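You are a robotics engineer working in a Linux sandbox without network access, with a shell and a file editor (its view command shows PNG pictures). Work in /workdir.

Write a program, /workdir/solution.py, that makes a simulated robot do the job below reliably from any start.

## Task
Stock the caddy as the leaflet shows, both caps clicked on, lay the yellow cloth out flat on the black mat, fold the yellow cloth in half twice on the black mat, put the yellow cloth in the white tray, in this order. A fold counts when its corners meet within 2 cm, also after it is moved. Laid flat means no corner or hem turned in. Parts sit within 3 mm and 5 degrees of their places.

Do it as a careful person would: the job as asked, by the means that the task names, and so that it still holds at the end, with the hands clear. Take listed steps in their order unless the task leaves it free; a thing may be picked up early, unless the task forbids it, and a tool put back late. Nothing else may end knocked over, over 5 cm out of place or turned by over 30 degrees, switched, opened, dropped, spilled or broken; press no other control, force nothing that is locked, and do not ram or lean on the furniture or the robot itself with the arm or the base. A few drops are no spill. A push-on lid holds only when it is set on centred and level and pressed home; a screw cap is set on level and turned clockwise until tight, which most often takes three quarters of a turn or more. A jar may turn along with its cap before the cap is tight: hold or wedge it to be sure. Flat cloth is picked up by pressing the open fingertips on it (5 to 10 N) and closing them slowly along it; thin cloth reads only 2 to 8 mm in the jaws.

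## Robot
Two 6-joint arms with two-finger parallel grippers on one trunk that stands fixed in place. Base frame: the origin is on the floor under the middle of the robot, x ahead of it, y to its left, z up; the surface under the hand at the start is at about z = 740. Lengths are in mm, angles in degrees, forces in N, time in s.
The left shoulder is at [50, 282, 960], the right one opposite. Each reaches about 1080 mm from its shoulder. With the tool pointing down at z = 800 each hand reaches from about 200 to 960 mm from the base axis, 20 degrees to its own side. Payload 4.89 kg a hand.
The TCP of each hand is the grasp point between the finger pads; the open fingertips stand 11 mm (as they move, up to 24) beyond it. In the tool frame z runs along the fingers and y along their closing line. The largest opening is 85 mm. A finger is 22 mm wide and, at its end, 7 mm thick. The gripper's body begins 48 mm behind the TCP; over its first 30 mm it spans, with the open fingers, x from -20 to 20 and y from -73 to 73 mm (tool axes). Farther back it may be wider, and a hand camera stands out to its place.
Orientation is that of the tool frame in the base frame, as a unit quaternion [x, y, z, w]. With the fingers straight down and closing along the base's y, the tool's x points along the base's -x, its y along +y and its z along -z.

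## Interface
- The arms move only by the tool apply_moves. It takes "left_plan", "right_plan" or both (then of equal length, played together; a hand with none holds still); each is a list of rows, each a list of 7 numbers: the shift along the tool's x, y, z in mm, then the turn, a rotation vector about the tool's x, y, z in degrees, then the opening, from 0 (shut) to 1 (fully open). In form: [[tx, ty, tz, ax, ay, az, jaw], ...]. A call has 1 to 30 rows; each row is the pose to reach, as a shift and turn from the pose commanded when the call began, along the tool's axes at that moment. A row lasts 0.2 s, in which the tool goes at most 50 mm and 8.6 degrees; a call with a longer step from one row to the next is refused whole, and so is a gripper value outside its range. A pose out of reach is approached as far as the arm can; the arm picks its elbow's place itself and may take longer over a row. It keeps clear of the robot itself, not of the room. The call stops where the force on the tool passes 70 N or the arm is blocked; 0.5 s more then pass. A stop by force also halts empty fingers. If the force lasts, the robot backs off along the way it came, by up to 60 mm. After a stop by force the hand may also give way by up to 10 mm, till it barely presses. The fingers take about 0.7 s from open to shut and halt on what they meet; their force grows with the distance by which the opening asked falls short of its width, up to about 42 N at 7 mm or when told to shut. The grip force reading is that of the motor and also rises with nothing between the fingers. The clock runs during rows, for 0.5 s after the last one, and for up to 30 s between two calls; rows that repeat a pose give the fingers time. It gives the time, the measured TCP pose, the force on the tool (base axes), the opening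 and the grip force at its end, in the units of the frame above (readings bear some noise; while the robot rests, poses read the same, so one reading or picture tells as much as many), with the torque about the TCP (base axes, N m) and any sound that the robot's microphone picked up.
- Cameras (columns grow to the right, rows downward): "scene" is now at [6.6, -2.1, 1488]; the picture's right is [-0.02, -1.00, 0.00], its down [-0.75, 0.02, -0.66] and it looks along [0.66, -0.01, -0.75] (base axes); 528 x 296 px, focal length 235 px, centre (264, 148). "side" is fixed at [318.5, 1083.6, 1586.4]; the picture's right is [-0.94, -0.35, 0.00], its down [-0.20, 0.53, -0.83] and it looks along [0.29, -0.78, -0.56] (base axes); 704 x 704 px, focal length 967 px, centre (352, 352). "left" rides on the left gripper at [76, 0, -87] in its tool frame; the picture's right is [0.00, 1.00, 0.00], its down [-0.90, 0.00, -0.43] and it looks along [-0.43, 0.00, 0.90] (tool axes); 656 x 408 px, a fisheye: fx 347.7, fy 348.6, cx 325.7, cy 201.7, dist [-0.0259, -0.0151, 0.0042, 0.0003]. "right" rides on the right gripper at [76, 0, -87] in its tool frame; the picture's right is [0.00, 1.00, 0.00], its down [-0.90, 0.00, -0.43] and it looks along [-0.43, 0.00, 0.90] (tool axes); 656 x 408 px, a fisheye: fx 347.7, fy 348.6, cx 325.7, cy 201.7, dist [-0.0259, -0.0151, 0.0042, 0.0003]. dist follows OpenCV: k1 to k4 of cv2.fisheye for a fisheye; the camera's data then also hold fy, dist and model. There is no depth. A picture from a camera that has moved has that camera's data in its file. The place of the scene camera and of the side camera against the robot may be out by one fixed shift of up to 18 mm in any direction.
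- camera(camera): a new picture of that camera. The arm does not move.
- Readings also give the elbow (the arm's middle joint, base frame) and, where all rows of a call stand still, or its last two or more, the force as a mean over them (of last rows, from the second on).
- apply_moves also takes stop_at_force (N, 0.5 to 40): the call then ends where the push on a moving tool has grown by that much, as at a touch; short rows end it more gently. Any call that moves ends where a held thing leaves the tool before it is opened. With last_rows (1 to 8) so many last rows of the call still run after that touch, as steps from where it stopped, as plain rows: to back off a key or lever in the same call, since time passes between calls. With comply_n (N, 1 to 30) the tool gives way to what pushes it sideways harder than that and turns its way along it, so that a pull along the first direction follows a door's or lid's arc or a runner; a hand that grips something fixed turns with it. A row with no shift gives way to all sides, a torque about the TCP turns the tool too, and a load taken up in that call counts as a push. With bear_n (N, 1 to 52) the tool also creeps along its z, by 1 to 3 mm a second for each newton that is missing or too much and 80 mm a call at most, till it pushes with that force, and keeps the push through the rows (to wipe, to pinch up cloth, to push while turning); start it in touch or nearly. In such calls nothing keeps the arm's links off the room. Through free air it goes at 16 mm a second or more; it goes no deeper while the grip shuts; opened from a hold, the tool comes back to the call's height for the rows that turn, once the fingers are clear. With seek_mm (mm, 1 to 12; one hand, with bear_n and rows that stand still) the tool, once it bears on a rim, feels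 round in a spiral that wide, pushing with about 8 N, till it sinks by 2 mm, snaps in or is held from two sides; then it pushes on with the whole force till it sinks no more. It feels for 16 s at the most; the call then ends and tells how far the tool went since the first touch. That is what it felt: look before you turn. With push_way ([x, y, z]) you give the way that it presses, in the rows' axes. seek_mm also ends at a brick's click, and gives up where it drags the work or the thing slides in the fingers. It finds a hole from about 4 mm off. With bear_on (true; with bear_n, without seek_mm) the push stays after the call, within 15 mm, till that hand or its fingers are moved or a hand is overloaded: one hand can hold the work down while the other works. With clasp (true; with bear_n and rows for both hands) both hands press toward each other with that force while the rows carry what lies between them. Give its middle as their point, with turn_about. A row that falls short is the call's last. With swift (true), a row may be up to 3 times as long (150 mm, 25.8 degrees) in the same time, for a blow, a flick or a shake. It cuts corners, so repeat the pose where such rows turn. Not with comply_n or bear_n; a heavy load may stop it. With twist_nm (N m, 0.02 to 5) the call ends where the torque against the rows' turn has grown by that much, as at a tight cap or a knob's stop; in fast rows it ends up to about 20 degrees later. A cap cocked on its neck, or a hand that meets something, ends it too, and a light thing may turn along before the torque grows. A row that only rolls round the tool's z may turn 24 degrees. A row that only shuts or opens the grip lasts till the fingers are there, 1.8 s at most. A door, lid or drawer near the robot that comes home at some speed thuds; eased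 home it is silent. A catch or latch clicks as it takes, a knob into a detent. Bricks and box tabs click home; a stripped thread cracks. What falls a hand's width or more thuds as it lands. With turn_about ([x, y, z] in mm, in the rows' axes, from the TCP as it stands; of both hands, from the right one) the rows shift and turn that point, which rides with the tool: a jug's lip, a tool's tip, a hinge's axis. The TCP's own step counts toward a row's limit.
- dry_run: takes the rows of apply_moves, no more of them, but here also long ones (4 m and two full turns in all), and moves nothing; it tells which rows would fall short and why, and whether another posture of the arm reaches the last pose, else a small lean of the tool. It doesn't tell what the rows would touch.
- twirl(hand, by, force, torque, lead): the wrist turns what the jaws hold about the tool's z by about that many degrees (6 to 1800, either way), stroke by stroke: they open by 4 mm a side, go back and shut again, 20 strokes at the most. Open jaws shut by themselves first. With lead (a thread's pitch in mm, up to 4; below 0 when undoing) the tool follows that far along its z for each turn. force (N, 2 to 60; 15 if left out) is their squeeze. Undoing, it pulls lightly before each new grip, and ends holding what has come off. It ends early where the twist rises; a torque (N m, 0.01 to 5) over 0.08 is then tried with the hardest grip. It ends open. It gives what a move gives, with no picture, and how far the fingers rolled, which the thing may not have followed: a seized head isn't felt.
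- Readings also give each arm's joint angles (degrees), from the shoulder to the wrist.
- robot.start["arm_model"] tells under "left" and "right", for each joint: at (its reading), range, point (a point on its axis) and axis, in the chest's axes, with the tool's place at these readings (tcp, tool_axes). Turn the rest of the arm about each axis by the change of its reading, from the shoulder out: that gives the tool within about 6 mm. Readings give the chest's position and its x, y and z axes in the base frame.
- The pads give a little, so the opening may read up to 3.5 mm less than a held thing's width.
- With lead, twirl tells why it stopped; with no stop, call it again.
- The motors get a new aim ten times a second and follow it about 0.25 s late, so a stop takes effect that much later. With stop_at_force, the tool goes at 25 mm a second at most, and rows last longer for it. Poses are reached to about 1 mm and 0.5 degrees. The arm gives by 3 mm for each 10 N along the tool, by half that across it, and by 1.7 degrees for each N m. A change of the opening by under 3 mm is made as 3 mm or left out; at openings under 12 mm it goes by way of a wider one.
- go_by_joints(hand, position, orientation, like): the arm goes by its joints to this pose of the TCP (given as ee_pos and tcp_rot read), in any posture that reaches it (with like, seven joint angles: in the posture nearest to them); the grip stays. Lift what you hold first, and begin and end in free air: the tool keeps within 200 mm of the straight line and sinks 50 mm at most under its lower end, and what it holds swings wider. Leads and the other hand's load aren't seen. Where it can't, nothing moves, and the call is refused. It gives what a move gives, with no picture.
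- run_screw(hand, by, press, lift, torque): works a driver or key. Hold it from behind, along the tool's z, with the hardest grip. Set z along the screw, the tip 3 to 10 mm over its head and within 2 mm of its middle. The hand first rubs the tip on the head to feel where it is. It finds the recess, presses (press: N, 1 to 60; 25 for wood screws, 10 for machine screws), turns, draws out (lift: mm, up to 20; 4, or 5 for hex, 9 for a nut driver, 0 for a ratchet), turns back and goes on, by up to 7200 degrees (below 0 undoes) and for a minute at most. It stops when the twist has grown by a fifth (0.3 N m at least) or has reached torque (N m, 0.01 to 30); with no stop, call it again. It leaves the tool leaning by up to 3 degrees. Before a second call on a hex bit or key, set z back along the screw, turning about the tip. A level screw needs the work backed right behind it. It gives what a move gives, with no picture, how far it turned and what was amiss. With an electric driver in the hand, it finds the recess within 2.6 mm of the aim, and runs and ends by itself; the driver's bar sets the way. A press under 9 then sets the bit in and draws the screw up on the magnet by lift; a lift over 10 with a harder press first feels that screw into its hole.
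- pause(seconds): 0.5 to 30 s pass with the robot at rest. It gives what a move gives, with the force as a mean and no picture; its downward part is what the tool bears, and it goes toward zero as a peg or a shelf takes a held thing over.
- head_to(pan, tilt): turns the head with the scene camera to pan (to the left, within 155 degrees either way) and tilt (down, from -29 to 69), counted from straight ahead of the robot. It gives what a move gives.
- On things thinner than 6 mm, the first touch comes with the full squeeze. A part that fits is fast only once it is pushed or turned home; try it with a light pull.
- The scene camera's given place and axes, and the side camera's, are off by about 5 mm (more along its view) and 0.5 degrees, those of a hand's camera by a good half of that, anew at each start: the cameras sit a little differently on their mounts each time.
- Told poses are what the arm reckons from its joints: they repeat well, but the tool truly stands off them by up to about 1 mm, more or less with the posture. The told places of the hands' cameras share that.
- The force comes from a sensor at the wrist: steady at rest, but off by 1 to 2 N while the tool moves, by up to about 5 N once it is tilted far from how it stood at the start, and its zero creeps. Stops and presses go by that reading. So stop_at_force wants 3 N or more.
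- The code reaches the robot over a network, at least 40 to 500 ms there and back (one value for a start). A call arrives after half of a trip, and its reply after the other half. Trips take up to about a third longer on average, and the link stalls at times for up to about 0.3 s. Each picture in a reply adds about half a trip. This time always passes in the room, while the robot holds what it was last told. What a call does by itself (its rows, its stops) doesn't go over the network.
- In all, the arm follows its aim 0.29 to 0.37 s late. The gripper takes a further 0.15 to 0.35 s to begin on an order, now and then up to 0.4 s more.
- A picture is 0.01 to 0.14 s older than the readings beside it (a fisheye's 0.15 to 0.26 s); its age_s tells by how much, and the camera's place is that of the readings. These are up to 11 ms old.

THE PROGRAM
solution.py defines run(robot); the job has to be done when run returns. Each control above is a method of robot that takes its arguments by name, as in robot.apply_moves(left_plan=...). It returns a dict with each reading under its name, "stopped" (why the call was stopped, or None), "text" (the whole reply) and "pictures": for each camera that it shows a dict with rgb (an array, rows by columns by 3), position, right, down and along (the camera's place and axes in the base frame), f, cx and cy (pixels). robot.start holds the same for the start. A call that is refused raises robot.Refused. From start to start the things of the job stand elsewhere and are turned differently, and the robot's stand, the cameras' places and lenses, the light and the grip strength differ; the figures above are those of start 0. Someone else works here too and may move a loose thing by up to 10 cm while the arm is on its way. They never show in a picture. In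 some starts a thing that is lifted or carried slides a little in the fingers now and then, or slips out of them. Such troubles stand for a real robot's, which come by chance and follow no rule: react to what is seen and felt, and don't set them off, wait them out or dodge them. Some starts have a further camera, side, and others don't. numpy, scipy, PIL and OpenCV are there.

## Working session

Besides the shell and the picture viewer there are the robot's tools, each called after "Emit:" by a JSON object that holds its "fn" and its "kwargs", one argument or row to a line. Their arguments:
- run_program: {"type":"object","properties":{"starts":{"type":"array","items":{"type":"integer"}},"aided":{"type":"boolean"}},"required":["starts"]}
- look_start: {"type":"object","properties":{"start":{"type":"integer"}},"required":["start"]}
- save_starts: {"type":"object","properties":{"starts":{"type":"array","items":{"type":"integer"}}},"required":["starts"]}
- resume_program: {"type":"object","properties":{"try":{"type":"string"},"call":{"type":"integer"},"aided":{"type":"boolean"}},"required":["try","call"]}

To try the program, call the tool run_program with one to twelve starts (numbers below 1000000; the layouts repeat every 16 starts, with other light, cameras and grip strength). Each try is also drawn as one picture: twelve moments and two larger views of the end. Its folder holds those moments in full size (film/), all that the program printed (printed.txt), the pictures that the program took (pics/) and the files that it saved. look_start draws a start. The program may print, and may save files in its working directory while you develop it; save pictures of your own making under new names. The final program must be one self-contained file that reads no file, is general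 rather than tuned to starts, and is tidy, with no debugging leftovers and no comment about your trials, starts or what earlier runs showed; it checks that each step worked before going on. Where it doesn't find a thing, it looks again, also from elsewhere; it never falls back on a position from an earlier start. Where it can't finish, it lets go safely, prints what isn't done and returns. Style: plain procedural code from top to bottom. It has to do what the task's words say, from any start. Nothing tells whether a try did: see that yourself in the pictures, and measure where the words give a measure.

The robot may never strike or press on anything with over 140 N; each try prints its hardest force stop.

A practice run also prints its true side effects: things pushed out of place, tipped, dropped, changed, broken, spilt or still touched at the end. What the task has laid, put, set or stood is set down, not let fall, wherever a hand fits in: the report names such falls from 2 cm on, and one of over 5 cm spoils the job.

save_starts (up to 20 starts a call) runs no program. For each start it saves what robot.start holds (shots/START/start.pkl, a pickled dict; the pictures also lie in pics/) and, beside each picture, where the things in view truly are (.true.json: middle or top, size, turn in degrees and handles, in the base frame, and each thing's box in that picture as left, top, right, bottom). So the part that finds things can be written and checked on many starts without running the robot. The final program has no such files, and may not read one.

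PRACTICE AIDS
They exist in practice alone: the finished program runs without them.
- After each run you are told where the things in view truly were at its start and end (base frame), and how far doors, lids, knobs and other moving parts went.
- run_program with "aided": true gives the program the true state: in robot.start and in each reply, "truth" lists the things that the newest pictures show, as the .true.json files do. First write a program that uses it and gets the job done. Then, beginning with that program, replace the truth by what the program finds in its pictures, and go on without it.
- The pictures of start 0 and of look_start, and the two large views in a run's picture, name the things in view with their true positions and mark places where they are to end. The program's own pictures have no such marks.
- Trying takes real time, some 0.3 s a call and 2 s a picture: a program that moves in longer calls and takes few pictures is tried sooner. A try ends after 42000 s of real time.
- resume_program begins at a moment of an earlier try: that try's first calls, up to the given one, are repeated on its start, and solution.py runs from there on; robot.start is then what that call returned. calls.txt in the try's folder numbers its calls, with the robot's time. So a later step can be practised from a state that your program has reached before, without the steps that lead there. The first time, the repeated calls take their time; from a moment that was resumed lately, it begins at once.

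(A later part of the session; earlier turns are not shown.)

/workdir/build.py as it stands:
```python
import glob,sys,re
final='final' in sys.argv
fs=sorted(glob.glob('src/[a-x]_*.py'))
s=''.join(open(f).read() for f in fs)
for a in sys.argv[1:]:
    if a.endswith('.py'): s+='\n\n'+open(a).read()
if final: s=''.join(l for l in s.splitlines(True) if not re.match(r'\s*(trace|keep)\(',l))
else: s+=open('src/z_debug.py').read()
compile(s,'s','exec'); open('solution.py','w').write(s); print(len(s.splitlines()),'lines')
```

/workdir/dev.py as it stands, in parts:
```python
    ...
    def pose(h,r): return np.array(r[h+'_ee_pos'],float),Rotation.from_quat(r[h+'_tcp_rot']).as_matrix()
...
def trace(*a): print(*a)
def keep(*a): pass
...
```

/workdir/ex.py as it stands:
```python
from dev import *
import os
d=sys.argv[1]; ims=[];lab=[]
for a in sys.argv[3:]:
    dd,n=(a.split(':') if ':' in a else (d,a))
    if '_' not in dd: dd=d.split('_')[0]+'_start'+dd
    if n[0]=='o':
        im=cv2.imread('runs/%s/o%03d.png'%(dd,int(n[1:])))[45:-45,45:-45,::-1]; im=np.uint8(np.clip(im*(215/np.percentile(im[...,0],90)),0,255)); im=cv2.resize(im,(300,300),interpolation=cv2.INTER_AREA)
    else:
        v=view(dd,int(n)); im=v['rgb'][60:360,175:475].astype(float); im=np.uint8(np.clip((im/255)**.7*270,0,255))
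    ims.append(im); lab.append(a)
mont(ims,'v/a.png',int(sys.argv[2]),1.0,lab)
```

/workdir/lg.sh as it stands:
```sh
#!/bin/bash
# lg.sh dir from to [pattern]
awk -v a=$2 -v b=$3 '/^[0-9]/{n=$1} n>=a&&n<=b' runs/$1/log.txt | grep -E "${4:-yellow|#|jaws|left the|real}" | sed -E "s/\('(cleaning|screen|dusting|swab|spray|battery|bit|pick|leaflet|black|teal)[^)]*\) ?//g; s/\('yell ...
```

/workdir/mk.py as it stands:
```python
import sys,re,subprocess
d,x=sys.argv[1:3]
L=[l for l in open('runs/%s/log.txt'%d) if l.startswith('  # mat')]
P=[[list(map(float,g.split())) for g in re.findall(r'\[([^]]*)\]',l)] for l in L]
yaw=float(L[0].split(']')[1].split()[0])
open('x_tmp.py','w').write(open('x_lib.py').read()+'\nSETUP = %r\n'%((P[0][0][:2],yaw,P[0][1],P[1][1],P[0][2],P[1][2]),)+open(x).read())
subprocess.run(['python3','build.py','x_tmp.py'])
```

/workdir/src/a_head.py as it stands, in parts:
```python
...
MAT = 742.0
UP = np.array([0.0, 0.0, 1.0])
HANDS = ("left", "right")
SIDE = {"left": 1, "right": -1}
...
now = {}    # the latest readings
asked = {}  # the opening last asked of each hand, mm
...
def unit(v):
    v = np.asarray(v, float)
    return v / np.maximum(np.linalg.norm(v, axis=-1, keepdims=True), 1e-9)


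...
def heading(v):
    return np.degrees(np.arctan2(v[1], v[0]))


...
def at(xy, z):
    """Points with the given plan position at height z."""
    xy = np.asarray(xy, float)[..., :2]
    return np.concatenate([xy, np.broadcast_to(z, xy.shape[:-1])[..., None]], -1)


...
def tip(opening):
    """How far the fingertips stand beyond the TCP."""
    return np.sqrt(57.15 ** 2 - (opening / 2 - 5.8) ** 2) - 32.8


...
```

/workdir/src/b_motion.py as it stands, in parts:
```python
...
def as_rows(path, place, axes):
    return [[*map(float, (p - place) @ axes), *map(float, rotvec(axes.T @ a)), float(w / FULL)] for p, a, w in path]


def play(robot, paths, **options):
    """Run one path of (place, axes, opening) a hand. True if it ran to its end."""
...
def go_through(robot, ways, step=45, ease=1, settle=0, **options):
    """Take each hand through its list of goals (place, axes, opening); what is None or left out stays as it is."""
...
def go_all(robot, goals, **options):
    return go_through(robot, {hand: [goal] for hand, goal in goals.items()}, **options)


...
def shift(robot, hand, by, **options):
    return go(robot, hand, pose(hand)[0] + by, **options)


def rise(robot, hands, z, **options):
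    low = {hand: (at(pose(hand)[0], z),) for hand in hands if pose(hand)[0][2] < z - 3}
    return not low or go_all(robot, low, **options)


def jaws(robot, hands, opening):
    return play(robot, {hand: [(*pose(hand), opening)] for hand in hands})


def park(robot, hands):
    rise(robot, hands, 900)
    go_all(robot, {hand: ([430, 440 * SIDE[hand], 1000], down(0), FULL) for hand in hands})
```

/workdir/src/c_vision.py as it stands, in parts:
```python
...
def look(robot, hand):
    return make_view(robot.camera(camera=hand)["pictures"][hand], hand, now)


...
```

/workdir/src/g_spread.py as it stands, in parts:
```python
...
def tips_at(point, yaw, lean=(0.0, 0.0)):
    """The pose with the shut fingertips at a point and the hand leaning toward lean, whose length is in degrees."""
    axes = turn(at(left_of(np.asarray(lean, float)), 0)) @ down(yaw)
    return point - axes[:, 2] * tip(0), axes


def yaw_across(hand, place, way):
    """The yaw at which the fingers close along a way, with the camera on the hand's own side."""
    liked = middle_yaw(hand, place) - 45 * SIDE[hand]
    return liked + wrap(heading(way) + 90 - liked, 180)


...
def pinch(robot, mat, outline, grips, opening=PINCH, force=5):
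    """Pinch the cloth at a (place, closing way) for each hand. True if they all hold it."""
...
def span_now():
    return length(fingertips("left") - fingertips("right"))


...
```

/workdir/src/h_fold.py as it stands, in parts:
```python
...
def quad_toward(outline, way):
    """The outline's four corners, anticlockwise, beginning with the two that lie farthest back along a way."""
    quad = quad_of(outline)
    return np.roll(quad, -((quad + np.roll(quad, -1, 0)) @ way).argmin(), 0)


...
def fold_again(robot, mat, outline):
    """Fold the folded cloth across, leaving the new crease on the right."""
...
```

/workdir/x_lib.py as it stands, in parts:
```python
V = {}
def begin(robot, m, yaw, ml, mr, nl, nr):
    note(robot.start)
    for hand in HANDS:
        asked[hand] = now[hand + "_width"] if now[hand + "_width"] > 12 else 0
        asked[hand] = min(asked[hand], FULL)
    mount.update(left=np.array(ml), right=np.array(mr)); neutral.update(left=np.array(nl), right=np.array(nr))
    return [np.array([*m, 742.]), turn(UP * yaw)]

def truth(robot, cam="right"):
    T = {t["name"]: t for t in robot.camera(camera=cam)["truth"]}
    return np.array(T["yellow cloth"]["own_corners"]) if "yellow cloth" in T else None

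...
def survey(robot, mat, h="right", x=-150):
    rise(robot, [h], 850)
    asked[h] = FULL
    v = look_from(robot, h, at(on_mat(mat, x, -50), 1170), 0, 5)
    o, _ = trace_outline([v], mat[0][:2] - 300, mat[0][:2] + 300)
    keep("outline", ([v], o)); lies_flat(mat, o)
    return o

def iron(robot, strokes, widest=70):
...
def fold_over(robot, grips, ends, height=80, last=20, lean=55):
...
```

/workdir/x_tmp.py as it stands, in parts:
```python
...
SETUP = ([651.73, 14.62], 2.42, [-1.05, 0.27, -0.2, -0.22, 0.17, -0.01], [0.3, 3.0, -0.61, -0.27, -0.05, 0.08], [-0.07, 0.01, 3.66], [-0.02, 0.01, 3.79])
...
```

Emit:
{"fn": "resume_program", "kwargs": {
  "try": "029_start138",
  "call": 103,
  "aided": true
}}

```text
start 138: the program ran to its end; ended at 234 s after 28 calls; force stops 0; side effects: none; picture: runs/031_start138/film.png
truly, at the start (base frame, mm): cleaning caddy middle [627.0, 406.0, 756.0], turned -164.0 degrees; screen spray middle [761.0, 353.0, 792.0], turned 1.0 degrees; dusting brush middle [484.0, 330.0, 787.0], turned -70.0 degrees; swab tube middle [700.0, 296.0, 773.0], turned 176.0 degrees; spray cap middle [567.0, 301.0, 754.0], turned 152.0 degrees; swab tube top middle [476.0, 413.0, 750.0], turned 157.0 degrees; yellow cloth middle [932.0, -305.0, 765.0], its own corners [[919.0, -321.0, 742.0], [1030.0, -302.0, 742.0], [907.0, -366.0, 741.0], [839.0, -339.0, 741.0]], 19% lying open; black mat top [652.0, 14.0, 742.0], turned -88.0 degrees; white tray top [597.0, -354.0, 744.0], turned -88.0 degrees; white tray middle [597.0, -354.0, 752.0], turned -88.0 degrees; bit packet middle [675.0, -531.0, 748.0], turned -2.0 degrees; pick tin middle [770.0, -527.0, 748.0], turned -88.0 degrees; battery packet middle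 [555.0, -536.0, 748.0], turned 5.0 degrees; leaflet middle [1001.0, 31.0, 873.0], turned -86.0 degrees
truly, at the end (base frame, mm): cleaning caddy middle [627.0, 406.0, 756.0], turned -164.0 degrees; screen spray middle [761.0, 353.0, 792.0], turned 1.0 degrees; dusting brush middle [484.0, 330.0, 787.0], turned -70.0 degrees; swab tube middle [700.0, 296.0, 773.0], turned 176.0 degrees; spray cap middle [567.0, 301.0, 754.0], turned 152.0 degrees; swab tube top middle [476.0, 413.0, 750.0], turned 157.0 degrees; yellow cloth middle [583.0, -39.0, 745.0], its own corners [[496.0, 93.0, 748.0], [543.0, -193.0, 752.0], [522.0, -187.0, 748.0], [499.0, 102.0, 754.0]], 52% lying open; black mat top [652.0, 14.0, 742.0], turned -88.0 degrees; white tray top [597.0, -354.0, 744.0], turned -88.0 degrees
```

```bash
cd /workdir && ./lg.sh 031_start138 0 70 'yellow|TRUE|jaws|left the|CAM|iron' | cut -c1-130; python3 ex.py 031_start138 5 $(grep CAM runs/031_start138/log.txt | cut -d' ' -f1 | sed '1d;$d') o28
```

```text
2 CAM right survey [[486,87,757],[527,-176,759],[815,-156,743],[775,127,743]],0.96,759.0)
  # TRUE [[486,87,757],[527,-176,759],[815,-156,743],[775,127,743]] 0.96 759.00 gaps [266,286,289,292,392,409]
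8 pinch/jaws 1 t206 5s l [762,106,767] F[-3,0,8] w2.4 g41 r [802,-137,767] F[-1,1,10] w1.5 g40  
10 CAM left pinch [[500,87,758],[545,-188,759],[800,-152,743],[761,126,751]],0.94,765.0) ('white tray',[597,-354,752],0) 
11 CAM right pinch
13 CAM left fold_over [[499,85,758],[545,-188,759],[564,-173,767],[522,103,762]],0.48,770.0) 
14 CAM right fold_over
15 fold_over/jaws 1 t214 3s l [504,82,775] F[0,1,-2] w24.5 g0 r [532,-163,775] F[0,0,2] w24.0 g0  
17 iron/go_through 10 t219 1s l [549,86,780] F[0,-1,1] w12.4 g0 r [577,-159,779] F[1,0,0] w12.1 g0  
18 iron 8 t221 4s l [549,86,770] F[0,-1,2] w12.4 g0 r [577,-159,768] F[-2,0,7] w12.1 g0  
19 CAM left iron [[498,89,756],[544,-190,758],[524,-185,753],[506,100,766]],0.51,766.0)
20 CAM right iron
21 iron 13 t224 10s l [520,83,761] F[2,0,5] w71.2 g2 r [549,-162,761] F[2,1,5] w70.7 g2  
23 CAM left iron [[496,93,748],[543,-193,752],[522,-187,748],[499,102,754]],0.52,758.0)
24 CAM right iron
28 CAM right survey
  # TRUE [[496,93,748],[543,-193,752],[522,-187,748],[499,102,754]] 0.52 758.00 gaps [11,22,281,290,290,298]
```

View /workdir/v/a.png

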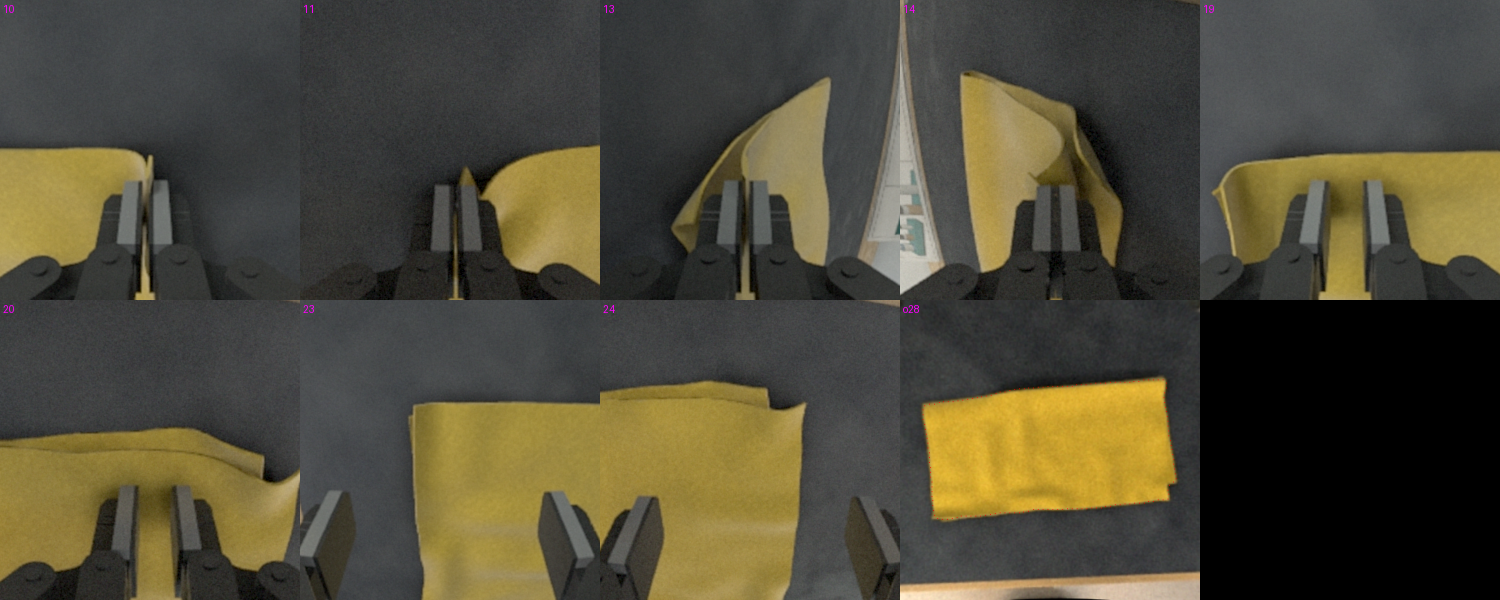

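```bash
cd /workdir && cat > x_e1.py <<'E'
def run(robot):
    mat = begin(robot, *SETUP)
    o = survey(robot, mat)
    nl, nr, fr, fl = quad_toward(o, mat[1][:2, 0])
    way = unit(nr + fr - nl - fl)
    IN = 55
    grips = {"right": (nl + IN * unit(fl - nl) + 18 * way, way)}
    if pinch(robot, mat, None, grips, 44, 8):
        c = truth(robot)
        c = c[np.argsort(c[:, 1])[:2]].mean(0)[:2]
        ends = {"right": c + IN * unit(fr - nr) - 40 * way}
        fold_over(robot, grips, ends, 80, 24, 46)
        truth(robot)
        iron(robot, {"right": (ends["right"] - 20 * way, way)}, 84)
    o = survey(robot, mat)
E
python3 mk.py 026_start138 x_e1.py
```

```text
1507 lines
```

Emit:
{"fn": "resume_program", "kwargs": {
  "try": "031_start138",
  "call": 131,
  "aided": true
}}

```text
start 138: the program ran to its end; ended at 268 s after 24 calls; force stops 0; side effects: none; picture: runs/032_start138/film.png
truly, at the start (base frame, mm): cleaning caddy middle [627.0, 406.0, 756.0], turned -164.0 degrees; screen spray middle [761.0, 353.0, 792.0], turned 1.0 degrees; dusting brush middle [484.0, 330.0, 787.0], turned -70.0 degrees; swab tube middle [700.0, 296.0, 773.0], turned 176.0 degrees; spray cap middle [567.0, 301.0, 754.0], turned 152.0 degrees; swab tube top middle [476.0, 413.0, 750.0], turned 157.0 degrees; yellow cloth middle [932.0, -305.0, 765.0], its own corners [[919.0, -321.0, 742.0], [1030.0, -302.0, 742.0], [907.0, -366.0, 741.0], [839.0, -339.0, 741.0]], 19% lying open; black mat top [652.0, 14.0, 742.0], turned -88.0 degrees; white tray top [597.0, -354.0, 744.0], turned -88.0 degrees; white tray middle [597.0, -354.0, 752.0], turned -88.0 degrees; bit packet middle [675.0, -531.0, 748.0], turned -2.0 degrees; pick tin middle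 [770.0, -527.0, 748.0], turned -88.0 degrees; battery packet middle [555.0, -536.0, 748.0], turned 5.0 degrees; leaflet middle [1001.0, 31.0, 873.0], turned -86.0 degrees
truly, at the end (base frame, mm): cleaning caddy middle [627.0, 406.0, 756.0], turned -164.0 degrees; screen spray middle [761.0, 353.0, 792.0], turned 1.0 degrees; dusting brush middle [484.0, 330.0, 787.0], turned -70.0 degrees; swab tube middle [700.0, 296.0, 773.0], turned 176.0 degrees; spray cap middle [567.0, 301.0, 754.0], turned 152.0 degrees; swab tube top middle [476.0, 413.0, 750.0], turned 157.0 degrees; yellow cloth middle [577.0, -81.0, 748.0], its own corners [[482.0, 13.0, 747.0], [541.0, -187.0, 753.0], [514.0, -174.0, 748.0], [540.0, -174.0, 750.0]], 36% lying open; black mat top [652.0, 14.0, 742.0], turned -88.0 degrees; white tray top [597.0, -354.0, 744.0], turned -88.0 degrees
```

```bash
cd /workdir && cat > e.sh <<'E'
#!/bin/bash
./lg.sh $1 0 170 'yellow|TRUE|jaws|left the|approached' | sed -E "s/\('white tray[^)]*\) ?//" | cut -c1-130; python3 ex.py $1 ${2:-5} $(grep CAM runs/$1/log.txt | grep -v -E 'survey|scene|side' | cut -d' ' -f1) $(ls runs/$1 | grep '^o' | tail -1 | cut -c1-4)
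E
chmod +x e.sh; ./e.sh 032_start138 4
```

```text
2 CAM right survey [[496,93,748],[543,-193,752],[522,-187,748],[499,102,754]],0.52,758.0)
  # TRUE [[496,93,748],[543,-193,752],[522,-187,748],[499,102,754]] 0.52 758.00 gaps [11,22,281,290,290,298]
7 pinch/jaws 1 t246 7s r [556,90,767] F[-1,0,13] w2.4 g40  
9 CAM right pinch [[498,93,757],[542,-186,754],[514,-174,748],[520,109,774]],0.51,774.0) 
12 CAM right fold_over [[482,16,748],[542,-186,754],[514,-174,748],[543,-150,790]],0.35,790.0) 
13 fold_over/jaws 1 t252 4s r [580,-150,781] F[1,1,1] w24.5 g0  
15 CAM right truth [[482,17,747],[541,-187,753],[514,-174,748],[544,-171,749]],0.35,773.0)
18 CAM right iron [[482,14,747],[541,-187,753],[514,-174,748],[544,-171,749]],0.36,771.0)
21 CAM right iron [[482,13,747],[541,-187,753],[514,-174,748],[540,-174,750]],0.36,771.0)
  # TRUE [[482,13,747],[541,-187,753],[514,-174,748],[540,-174,750]] 0.36 771.00 gaps [13,26,30,190,196,209]
```

View /workdir/v/a.png

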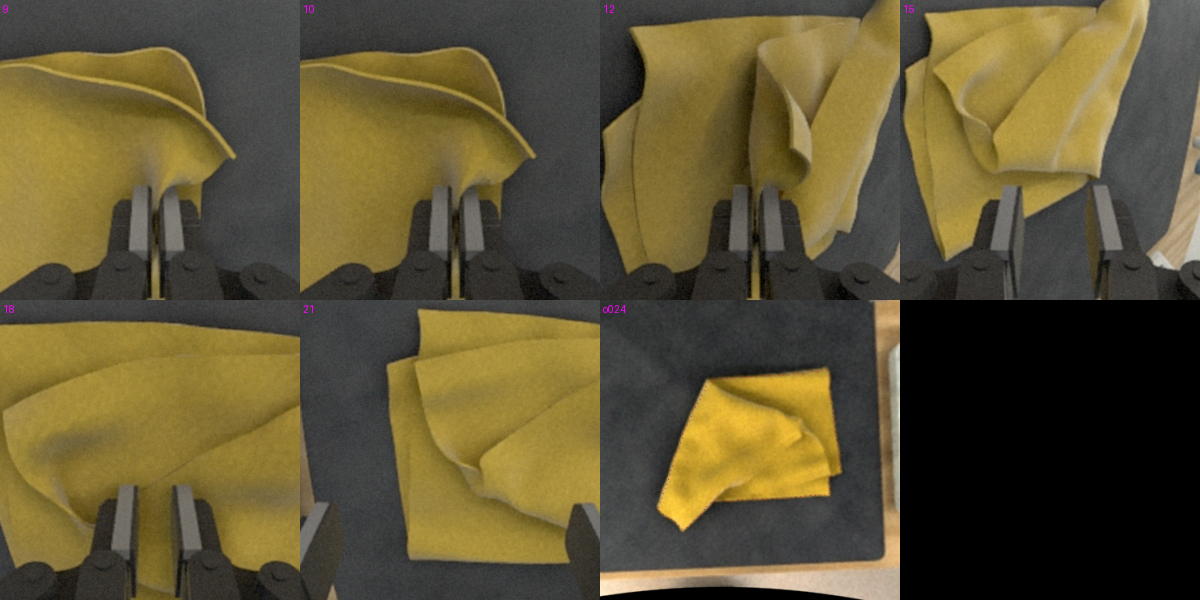

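```bash
cd /workdir && cat > x_e1.py <<'E'
def run(robot):
    mat = begin(robot, *SETUP)
    o = survey(robot, mat)
    V.update(at2=.42, o2=56)
    fold_again(robot, mat, o)
    o = survey(robot, mat)
    for name, ax in (("x_leftnear", np.array([-1., 0])), ("x_leftfar", np.array([1., 0])), ("y", np.array([0, 1.]))):
        c = np.array([600., 0])
        def poses(d, lean, z=860):
            return {h: tips_at(at(c + s * ax * d / 2, z), heading(-s * ax), s * ax * lean) for h, s in SIDE.items()}
        park(robot, HANDS)
        go_all(robot, poses(330, 0))
        for lean in (0, 10, 20):
            ds = np.arange(200, 60, -10)
            r = robot.dry_run(**{h + "_plan": as_rows([(*poses(d, lean)[h], 0) for d in ds], *pose(h)) for h in HANDS})
            trace(name, lean, r["text"][:260])
E
python3 mk.py 026_start138 x_e1.py
```

```text
1508 lines
```

Emit:
{"fn": "resume_program", "kwargs": {
  "try": "031_start138",
  "call": 131,
  "aided": true
}}

```text
start 138: the program ran to its end; ended at 291 s after 37 calls; force stops 0; side effects: none; picture: runs/033_start138/film.png
truly, at the start (base frame, mm): cleaning caddy middle [627.0, 406.0, 756.0], turned -164.0 degrees; screen spray middle [761.0, 353.0, 792.0], turned 1.0 degrees; dusting brush middle [484.0, 330.0, 787.0], turned -70.0 degrees; swab tube middle [700.0, 296.0, 773.0], turned 176.0 degrees; spray cap middle [567.0, 301.0, 754.0], turned 152.0 degrees; swab tube top middle [476.0, 413.0, 750.0], turned 157.0 degrees; yellow cloth middle [932.0, -305.0, 765.0], its own corners [[919.0, -321.0, 742.0], [1030.0, -302.0, 742.0], [907.0, -366.0, 741.0], [839.0, -339.0, 741.0]], 19% lying open; black mat top [652.0, 14.0, 742.0], turned -88.0 degrees; white tray top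 [597.0, -354.0, 744.0], turned -88.0 degrees; white tray middle [597.0, -354.0, 752.0], turned -88.0 degrees; bit packet middle [675.0, -531.0, 748.0], turned -2.0 degrees; pick tin middle [770.0, -527.0, 748.0], turned -88.0 degrees; battery packet middle [555.0, -536.0, 748.0], turned 5.0 degrees; leaflet middle [1001.0, 31.0, 873.0], turned -86.0 degrees
truly, at the end (base frame, mm): cleaning caddy middle [627.0, 406.0, 756.0], turned -164.0 degrees; screen spray middle [761.0, 353.0, 792.0], turned 1.0 degrees; dusting brush middle [484.0, 330.0, 787.0], turned -70.0 degrees; swab tube middle [700.0, 296.0, 773.0], turned 176.0 degrees; spray cap middle [567.0, 301.0, 754.0], turned 152.0 degrees; swab tube top middle [476.0, 413.0, 750.0], turned 157.0 degrees; yellow cloth middle [579.0, -45.0, 755.0], its own corners [[504.0, 57.0, 759.0], [657.0, -88.0, 757.0], [509.0, -19.0, 743.0], [518.0, 5.0, 745.0]], 27% lying open; black mat top [652.0, 14.0, 742.0], turned -88.0 degrees; white tray top [597.0, -354.0, 744.0], turned -88.0 degrees; white tray middle [597.0, -354.0, 752.0], turned -88.0 degrees; bit packet middle [675.0, -531.0, 748.0], turned -2.0 degrees; battery packet middle [555.0, -536.0, 748.0], turned 5.0 degrees; leaflet middle [1001.0, 31.0, 873.0], turned -86.0 degrees; pick tin middle [770.0, -527.0, 748.0], turned -88.0 degrees
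truly, parts that move: teal kit box right front ear turns from 90 (shut) to 0 (open) degrees: -0 at the start, -0 to -0 on the way, -0 at the end; teal kit box inner wall turns from 90 (shut) to 0 (open) degrees: -0 at the start, -0 to -0 on the way, -0 at the end; teal kit box wall top turns from 90 (shut) to 0 (open) degrees: -0 at the start, -0 to -0 on the way, -0 at the end
```

```bash
cd /workdir && ./e.sh 033_start138 5; grep -E '# (x_|y )' runs/033_start138/log.txt | cut -c1-280
```

```text
2 CAM right survey [[496,93,748],[543,-193,752],[522,-187,748],[499,102,754]],0.52,758.0)
  # TRUE [[496,93,748],[543,-193,752],[522,-187,748],[499,102,754]] 0.52 758.00 gaps [11,22,281,290,290,298]
8 pinch/jaws 1 t246 7s r [572,-39,768] F[0,1,17] w9.5 g40  
10 CAM right fold_again/pinch [[496,74,749],[539,-174,755],[517,-163,747],[498,82,754]],0.45,775.0)
12 CAM scene fold_again/fold_at [[500,67,758],[653,-90,755],[504,23,782],[518,56,759]],0,913.0)
13 CAM right fold_again/fold_at [[500,67,758],[653,-90,755],[504,24,782],[518,56,759]],0,913.0)
15 draw_off/jaws 1 t255 3s r [583,-140,776] F[1,0,0] w28.4 g0  
16 CAM right fold_at/draw_off [[504,57,758],[657,-88,757],[509,-19,743],[518,6,745]],0.28,790.0) 
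20 CAM right survey [[504,57,759],[657,-88,757],[509,-19,743],[518,5,745]],0.27,789.0)
  # TRUE [[504,57,759],[657,-88,757],[509,-19,743],[518,5,745]] 0.27 789.00 gaps [26,56,78,164,168,211]
  # x_leftnear 0 every row is in reach
  # x_leftnear 10 every row is in reach
  # x_leftnear 20 every row is in reach
  # x_leftfar 0 left hand would fall short: row 3 (row 3: the arm would meet the other arm; short by 4.0 mm and 0.0 degrees; another posture of the arm reaches the last pose)
  # x_leftfar 10 right hand would fall short: row 13 (row 13: the arm would meet the other arm; short by 5.0 mm and 0.0 degrees; another posture of the arm reaches the last pose)
  # x_leftfar 20 every row is in reach
  # y 0 every row is in reach
  # y 10 every row is in reach
  # y 20 every row is in reach
```

View /workdir/v/a.png

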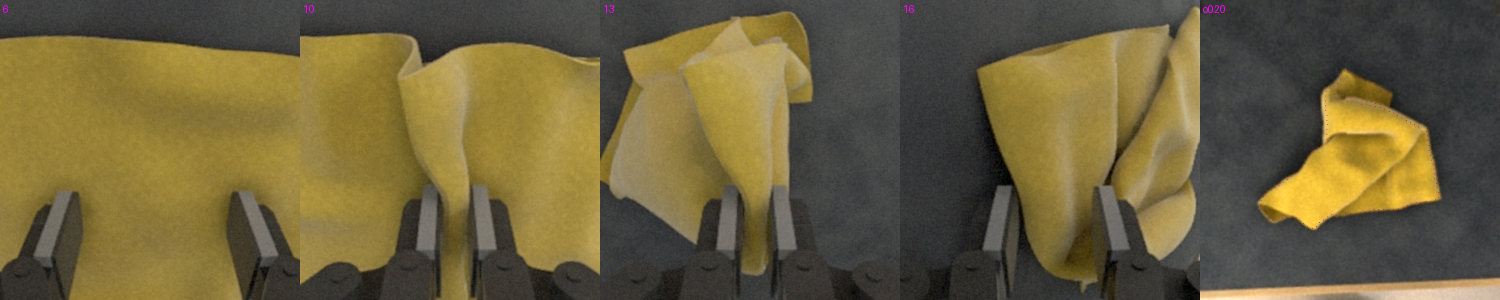

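```bash
cd /workdir && ./lg.sh 033_start138 21 40 'go_through' | cut -c1-130; cat > x_e1.py <<'E'
def run(robot):
    mat = begin(robot, *SETUP)
    for name, ax in (("x_leftnear", np.array([-1., 0])), ("x_leftfar", np.array([1., 0])), ("y", np.array([0, 1.]))):
        park(robot, HANDS)
        for h in HANDS: asked[h] = 30
        for y, lean in ((120, 0), (120, 12), (-120, 12), (-120, 0)):
            c = np.array([600., y])
            def poses(d, lean, z=900):
                return {h: tips_at(at(c + s * ax * d / 2, z), heading(-s * ax), s * ax * lean) for h, s in SIDE.items()}
            a = go_all(robot, poses(260, lean))
            b = go_all(robot, poses(90, lean), step=6)
            trace(name, y, lean, a, b, span_now(), now["left_joint angles"], now["right_joint angles"], [v for k, v in now.items() if "approached" in k], now["stopped"])
            go_all(robot, poses(260, lean))
E
python3 mk.py 026_start138 x_e1.py
```

```text
21 park/go_through 10 t264 2s l [430,440,1000] F[-1,-1,1] w85.2 g0 r [430,-440,1000] F[0,1,0] w85.2 g0  
22 go_through 22 t269 3s l [435,-0,882] F[0,0,1] w85.2 g0 r [765,-0,881] F[0,0,1] w85.2 g0  
26 rise/go_through 1 t270 0s l [435,0,899] F[0,-1,1] w85.2 g0 r [765,-1,899] F[0,0,0] w85.2 g0  
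27 park/go_through 22 t275 3s l [432,440,998] F[0,0,1] w85.2 g0 r [430,-440,998] F[0,1,0] w85.2 g0  
28 go_through 22 t280 3s l [764,0,882] F[0,-1,1] w85.2 g0 r [436,-1,882] F[0,0,0] w85.2 g0  
32 rise/go_through 1 t282 1s l [765,0,900] F[0,0,0] w85.2 g0 r [436,-1,899] F[0,1,0] w85.2 g0  
33 park/go_through 22 t287 3s l [428,439,1000] F[0,-1,1] w85.2 g0 r [429,-439,1001] F[-1,1,0] w85.2 g0  
34 go_through 12 t290 2s l [600,164,883] F[0,0,0] w85.2 g0 r [600,-164,882] F[0,0,1] w85.2 g0  
1505 lines
```

Emit:
{"fn": "resume_program", "kwargs": {
  "try": "031_start138",
  "call": 131,
  "aided": true
}}

```text
start 138: the program ran to its end; ended at 332 s after 39 calls; force stops 0; side effects: none; picture: runs/034_start138/film.png
truly, at the start (base frame, mm): cleaning caddy middle [627.0, 406.0, 756.0], turned -164.0 degrees; screen spray middle [761.0, 353.0, 792.0], turned 1.0 degrees; dusting brush middle [484.0, 330.0, 787.0], turned -70.0 degrees; swab tube middle [700.0, 296.0, 773.0], turned 176.0 degrees; spray cap middle [567.0, 301.0, 754.0], turned 152.0 degrees; swab tube top middle [476.0, 413.0, 750.0], turned 157.0 degrees; yellow cloth middle [932.0, -305.0, 765.0], its own corners [[919.0, -321.0, 742.0], [1030.0, -302.0, 742.0], [907.0, -366.0, 741.0], [839.0, -339.0, 741.0]], 19% lying open; black mat top [652.0, 14.0, 742.0], turned -88.0 degrees; white tray top [597.0, -354.0, 744.0], turned -88.0 degrees; white tray middle [597.0, -354.0, 752.0], turned -88.0 degrees; bit packet middle [675.0, -531.0, 748.0], turned -2.0 degrees; pick tin middle [770.0, -527.0, 748.0], turned -88.0 degrees; battery packet middle [555.0, -536.0, 748.0], turned 5.0 degrees; leaflet middle [1001.0, 31.0, 873.0], turned -86.0 degrees
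truly, at the end (base frame, mm): cleaning caddy middle [627.0, 406.0, 756.0], turned -164.0 degrees; screen spray middle [761.0, 353.0, 792.0], turned 1.0 degrees; dusting brush middle [484.0, 330.0, 787.0], turned -70.0 degrees; swab tube middle [700.0, 296.0, 773.0], turned 176.0 degrees; spray cap middle [567.0, 301.0, 754.0], turned 152.0 degrees; swab tube top middle [476.0, 413.0, 750.0], turned 157.0 degrees; yellow cloth middle [583.0, -39.0, 745.0], its own corners [[496.0, 93.0, 748.0], [543.0, -193.0, 752.0], [522.0, -187.0, 748.0], [499.0, 102.0, 754.0]], 52% lying open; black mat top [652.0, 14.0, 742.0], turned -88.0 degrees; white tray top [597.0, -354.0, 744.0], turned -88.0 degrees; white tray middle [597.0, -354.0, 752.0], turned -88.0 degrees; battery packet middle [555.0, -536.0, 748.0], turned 5.0 degrees; bit packet middle [675.0, -531.0, 748.0], turned -2.0 degrees; pick tin middle [770.0, -527.0, 748.0], turned -88.0 degrees; leaflet middle [1001.0, 31.0, 873.0], turned -86.0 degrees
truly, parts that move: teal kit box right front ear turns from 90 (shut) to 0 (open) degrees: -0 at the start, -0 to -0 on the way, -0 at the end; teal kit box inner wall turns from 90 (shut) to 0 (open) degrees: -0 at the start, -0 to -0 on the way, -0 at the end; teal kit box wall top turns from 90 (shut) to 0 (open) degrees: -0 at the start, -0 to -0 on the way, -0 at the end
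```

```bash
cd /workdir && grep -E '# (x_|y )' runs/034_start138/log.txt | sed -E 's/\.[0-9]+//g; s/, /,/g' | cut -c1-230; cat kin.py | head -40
```

```text
  # x_leftnear 120 0 True False 158 [19,13,0,108,121,90,18] [31,49,0,50,100,89,-148] [] stopped in row 11 (left hand): the arm was blocked (arm near the other arm); the commanded pose is now the measured one
  # x_leftnear 120 12 True True 89 [19,13,0,112,137,94,19] [30,52,0,43,85,83,-149] [] None
  # x_leftnear -120 12 True True 89 [39,33,0,82,125,97,39] [14,32,0,77,98,86,-166] [] None
  # x_leftnear -120 0 True False 197 [39,32,0,81,113,89,39] [14,33,0,79,112,90,-165] ['row 6 (row 6: the arm would meet the other arm; short by 6 mm and 0 degrees)'] None
  # x_leftfar 120 0 True False 198 [13,33,0,79,112,89,-166] [39,32,0,81,113,89,39] ['row 6 (row 6: the arm would meet the other arm; short by 6 mm and 0 degrees)'] None
  # x_leftfar 120 12 True True 90 [14,32,0,77,98,87,-166] [39,33,0,82,125,97,38] [] None
  # x_leftfar -120 12 False True 89 [30,52,0,43,85,83,-149] [19,13,0,112,137,94,19] [] None
  # x_leftfar -120 0 True False 151 [31,49,0,51,100,90,-148] [18,14,0,107,122,89,18] ['row 10 (row 10: the arm would meet the other arm; short by 6 mm and 0 degrees)'] None
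  # y 120 0 True True 97 [10,18,0,101,120,87,-79] [31,35,0,75,112,88,-58] [] None
  # y 120 12 True True 90 [6,17,0,104,123,77,-82] [28,32,0,82,121,79,-61] [] None
  # y -120 12 True True 90 [28,32,0,82,120,79,-61] [6,17,0,104,123,78,-83] [] None
  # y -120 0 True True 96 [30,35,0,75,112,87,-59] [11,18,0,101,120,87,-78] [] None
import numpy as np, pickle
from scipy.spatial.transform import Rotation as Rot
ST=pickle.load(open('/workdir/shots/0/start.pkl','rb'))
AM=ST['arm_model']; CH=np.array(ST['chest position'])
J=[0,1,3,4,5,6]
def fk(h,q):
    m=AM[h]; R=np.eye(3); t=np.zeros(3); pts=[]; axes=[]
    for k,j in enumerate(J):
        p=R@np.array(m['point'][j])+t; a=R@np.array(m['axis'][j]); a/=np.linalg.norm(a)
        pts.append(p+CH); axes.append(a)
        D=Rot.from_rotvec(a*np.radians(q[k]-m['at'][j])).as_matrix()
        R=D@R; t=D@(t-p)+p
    return R@np.array(m['tcp'])+t+CH, R@np.array(m['tool_axes']).T, np.array(pts), np.array(axes)
def ik(h,p,R,q0=None,it=40):
    q=np.array([AM[h]['at'][j] for j in J]) if q0 is None else np.array(q0,float)
    for _ in range(it):
        tp,tR,pts,ax=fk(h,q)
        e=np.r_[p-tp,200*Rot.from_matrix(R@tR.T).as_rotvec()]
        if np.linalg.norm(e)<0.2: break
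        Jm=np.vstack([np.cross(ax,tp-pts).T,200*ax.T])
        dq=np.degrees(np.linalg.solve(Jm.T@Jm+100*np.eye(6),Jm.T@e))
        q+=dq*min(1,15/np.abs(dq).max())
    return q,np.linalg.norm(e)
def path(h,poses,q=None,n=10):
    q=np.array([AM[h]['at'][j] for j in J]) if q is None else q
    for p,R in poses:
        p0,R0,_,_=fk(h,q); w=Rot.from_matrix(R0.T@R).as_rotvec()
        for k in range(1,n+1):
            q,e=ik(h,p0+(np.array(p)-p0)*k/n,R0@Rot.from_rotvec(w*k/n).as_matrix(),q)
    return q,e
def aim(az,dip,roll=0):
    # fingers point to azimuth az, dip degrees below level; roll 0: camera underneath (as from tool-down pitched forward); 180: camera above
    return Rot.from_euler('z',az,degrees=True).as_matrix()@Rot.from_euler('y',-(90-dip),degrees=True).as_matrix()@np.diag([-1.,1,-1])@Rot.from_euler('z',roll,degrees=True).as_matrix()
if __name__=='__main__':
    np.set_printoptions(precision=0,suppress=True,linewidth=200)
    for p in ([550,0,1300],[500,-50,1300],[550,-50,1250],[600,-100,1280],[500,0,1350],[700,150,760],[850,150,760]):
        q,e=path('right',[(p,aim(0,90))]); print('right hold',p,q,round(e,1))
    for az in (0,-30,-50,-70,-90):
      for dip in (0,30):
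        for roll in (0,90,-90):
```

```bash
cd /workdir && cat >> x_lib.py <<'E'

def scoop(robot, grips, thick, bite=32, gap=10, force=8):
    """grips: hand -> (point on hem, inward)"""
    W = bite + gap
    def stance(h, w, z):
        p, inward = grips[h]
        lean = min(np.degrees(thick / (w + 7)), 2.5 * thick)
        axes = tips_at(np.zeros(3), yaw_across(h, p, inward), -lean * inward)[1]
        side = axes[:, 1] * np.sign(axes[:2, 1] @ inward)
        return at(p + bite * inward, z) - axes[:, 2] * tip(w) - side * w / 2, axes, w
    rise(robot, list(grips), 850)
    go_through(robot, {h: [stance(h, W, 830), stance(h, W, MAT + 12)] for h in grips}, ease=2, step=35)
    play(robot, {h: [(*pose(h), W)] * 8 for h in grips}, bear_n=force)
    keep("shot", [look(robot, h) for h in grips])
    z = {h: pose(h)[0][2] - stance(h, W, 0)[0][2] for h in grips}
    trace("z", z)
    play(robot, {h: [stance(h, w, z[h]) for w in [*np.linspace(W - 4, 0, 10), 0, 0]] for h in grips})
    go_all(robot, {h: (pose(h)[0] + 25 * UP,) for h in grips}, step=6)
    keep("shot", [look(robot, h) for h in grips])
E
cat > x_e1.py <<'E'
def run(robot):
    mat = begin(robot, *SETUP)
    o = survey(robot, mat)
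    nl, nr, fr, fl = quad_toward(o, mat[1][:2, 0])
    way = unit(nr + fr - nl - fl)
    for p, w in ((nl + 14 * unit(fl - nl), way), (nr + 34 * unit(fr - nr), -way), (fl - 20 * unit(fl - nl), way), (fr - 20 * unit(fr - nr), -way)):
        scoop(robot, {"right": (p, w)}, 2.4)
        shift(robot, "right", -18 * UP)
        jaws(robot, ["right"], 30)
    o = survey(robot, mat)
E
python3 mk.py 026_start138 x_e1.py
```

```text
1521 lines
```

Emit:
{"fn": "resume_program", "kwargs": {
  "try": "031_start138",
  "call": 131,
  "aided": true
}}

```text
start 138: the program ran to its end; ended at 293 s after 40 calls; force stops 0; side effects: none; picture: runs/035_start138/film.png
truly, at the start (base frame, mm): cleaning caddy middle [627.0, 406.0, 756.0], turned -164.0 degrees; screen spray middle [761.0, 353.0, 792.0], turned 1.0 degrees; dusting brush middle [484.0, 330.0, 787.0], turned -70.0 degrees; swab tube middle [700.0, 296.0, 773.0], turned 176.0 degrees; spray cap middle [567.0, 301.0, 754.0], turned 152.0 degrees; swab tube top middle [476.0, 413.0, 750.0], turned 157.0 degrees; yellow cloth middle [932.0, -305.0, 765.0], its own corners [[919.0, -321.0, 742.0], [1030.0, -302.0, 742.0], [907.0, -366.0, 741.0], [839.0, -339.0, 741.0]], 19% lying open; black mat top [652.0, 14.0, 742.0], turned -88.0 degrees; white tray top [597.0, -354.0, 744.0], turned -88.0 degrees; white tray middle [597.0, -354.0, 752.0], turned -88.0 degrees; bit packet middle [675.0, -531.0, 748.0], turned -2.0 degrees; pick tin middle [770.0, -527.0, 748.0], turned -88.0 degrees; battery packet middle [555.0, -536.0, 748.0], turned 5.0 degrees; leaflet middle [1001.0, 31.0, 873.0], turned -86.0 degrees
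truly, at the end (base frame, mm): cleaning caddy middle [627.0, 406.0, 756.0], turned -164.0 degrees; screen spray middle [761.0, 353.0, 792.0], turned 1.0 degrees; dusting brush middle [484.0, 330.0, 787.0], turned -70.0 degrees; swab tube middle [700.0, 296.0, 773.0], turned 176.0 degrees; spray cap middle [567.0, 301.0, 754.0], turned 152.0 degrees; swab tube top middle [476.0, 413.0, 750.0], turned 157.0 degrees; yellow cloth middle [582.0, -38.0, 746.0], its own corners [[499.0, 91.0, 751.0], [554.0, -185.0, 757.0], [522.0, -187.0, 751.0], [501.0, 104.0, 755.0]], 49% lying open; black mat top [652.0, 14.0, 742.0], turned -88.0 degrees; white tray top [597.0, -354.0, 744.0], turned -88.0 degrees
```

```bash
cd /workdir && ./e.sh 035_start138 5; ./lg.sh 035_start138 0 50 '# z|scoop 1|scoop 8|scoop/go_through 5' | cut -c1-100
```

```text
2 CAM right survey [[496,93,748],[543,-193,752],[522,-187,748],[499,102,754]],0.52,758.0)
  # TRUE [[496,93,748],[543,-193,752],[522,-187,748],[499,102,754]] 0.52 758.00 gaps [11,22,281,290,290,298]
5 CAM right scoop [[497,92,752],[543,-193,752],[522,-187,748],[498,99,757]],0.52,758.0)
8 CAM right scoop [[505,71,778],[542,-193,752],[521,-186,747],[503,72,797]],0.48,797.0) 
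10 jaws 1 t248 4s r [514,73,772] F[-1,0,1] w30.4 g0  
14 CAM right scoop [[498,84,753],[541,-194,745],[520,-185,743],[498,100,758]],0.51,758.0) 
17 CAM right scoop [[497,85,752],[544,-164,777],[517,-171,779],[497,100,757]],0.48,782.0)
19 jaws 1 t262 3s r [552,-163,771] F[0,0,1] w29.9 g0  
23 CAM right scoop [[497,85,752],[542,-176,756],[515,-178,753],[497,100,757]],0.49,763.0) 
26 CAM right scoop [[500,89,755],[542,-177,755],[516,-179,753],[503,104,760]],0.47,780.0)
28 jaws 1 t276 4s r [623,85,771] F[0,0,2] w29.9 g0  
32 CAM right scoop [[499,92,751],[542,-177,755],[516,-179,753],[500,105,755]],0.49,759.0)
35 CAM right scoop [[499,91,751],[555,-185,757],[522,-186,752],[501,104,755]],0.48,781.0)
37 jaws 1 t290 4s r [650,-151,780] F[0,0,1] w29.9 g0  
40 CAM right survey [[499,91,751],[554,-185,757],[522,-187,751],[501,104,755]],0.49,761.0)
  # TRUE [[499,91,751],[554,-185,757],[522,-187,751],[501,104,755]] 0.49 761.00 gaps [14,33,279,281,292,294]
4 scoop 8 t241 5s r [512,91,765] F[-2,-1,8] w42.3 g2  
  # z {'right': np.float64(744.0633107921838)}
6 scoop 12 t244 13s r [514,75,767] F[-1,3,6] w3.2 g12  
7 scoop/go_through 5 t246 6s r [514,73,789] F[0,0,0] w3.2 g12  
13 scoop 8 t255 6s r [553,-182,765] F[-2,0,8] w42.3 g0  
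  # z {'right': np.float64(743.7633107921838)}
15 scoop 12 t258 15s r [552,-164,767] F[1,-3,8] w4.1 g11  
16 scoop/go_through 5 t260 6s r [551,-163,789] F[0,1,0] w3.2 g8  
22 scoop 8 t269 5s r [622,105,765] F[-2,1,9] w42.3 g1  
  # z {'right': np.float64(743.7633107921838)}
24 scoop 12 t272 11s r [623,86,767] F[0,3,6] w9.2 g41  
25 scoop/go_through 5 t274 6s r [623,84,789] F[1,1,0] w9.2 g41  
31 scoop 8 t282 5s r [652,-170,773] F[-1,2,7] w42.8 g2  
  # z {'right': np.float64(752.2633107921838)}
33 scoop 12 t286 8s r [650,-151,773] F[1,0,2] w2.0 g11  
34 scoop/go_through 5 t287 6s r [651,-151,797] F[0,1,0] w2.0 g11  
```

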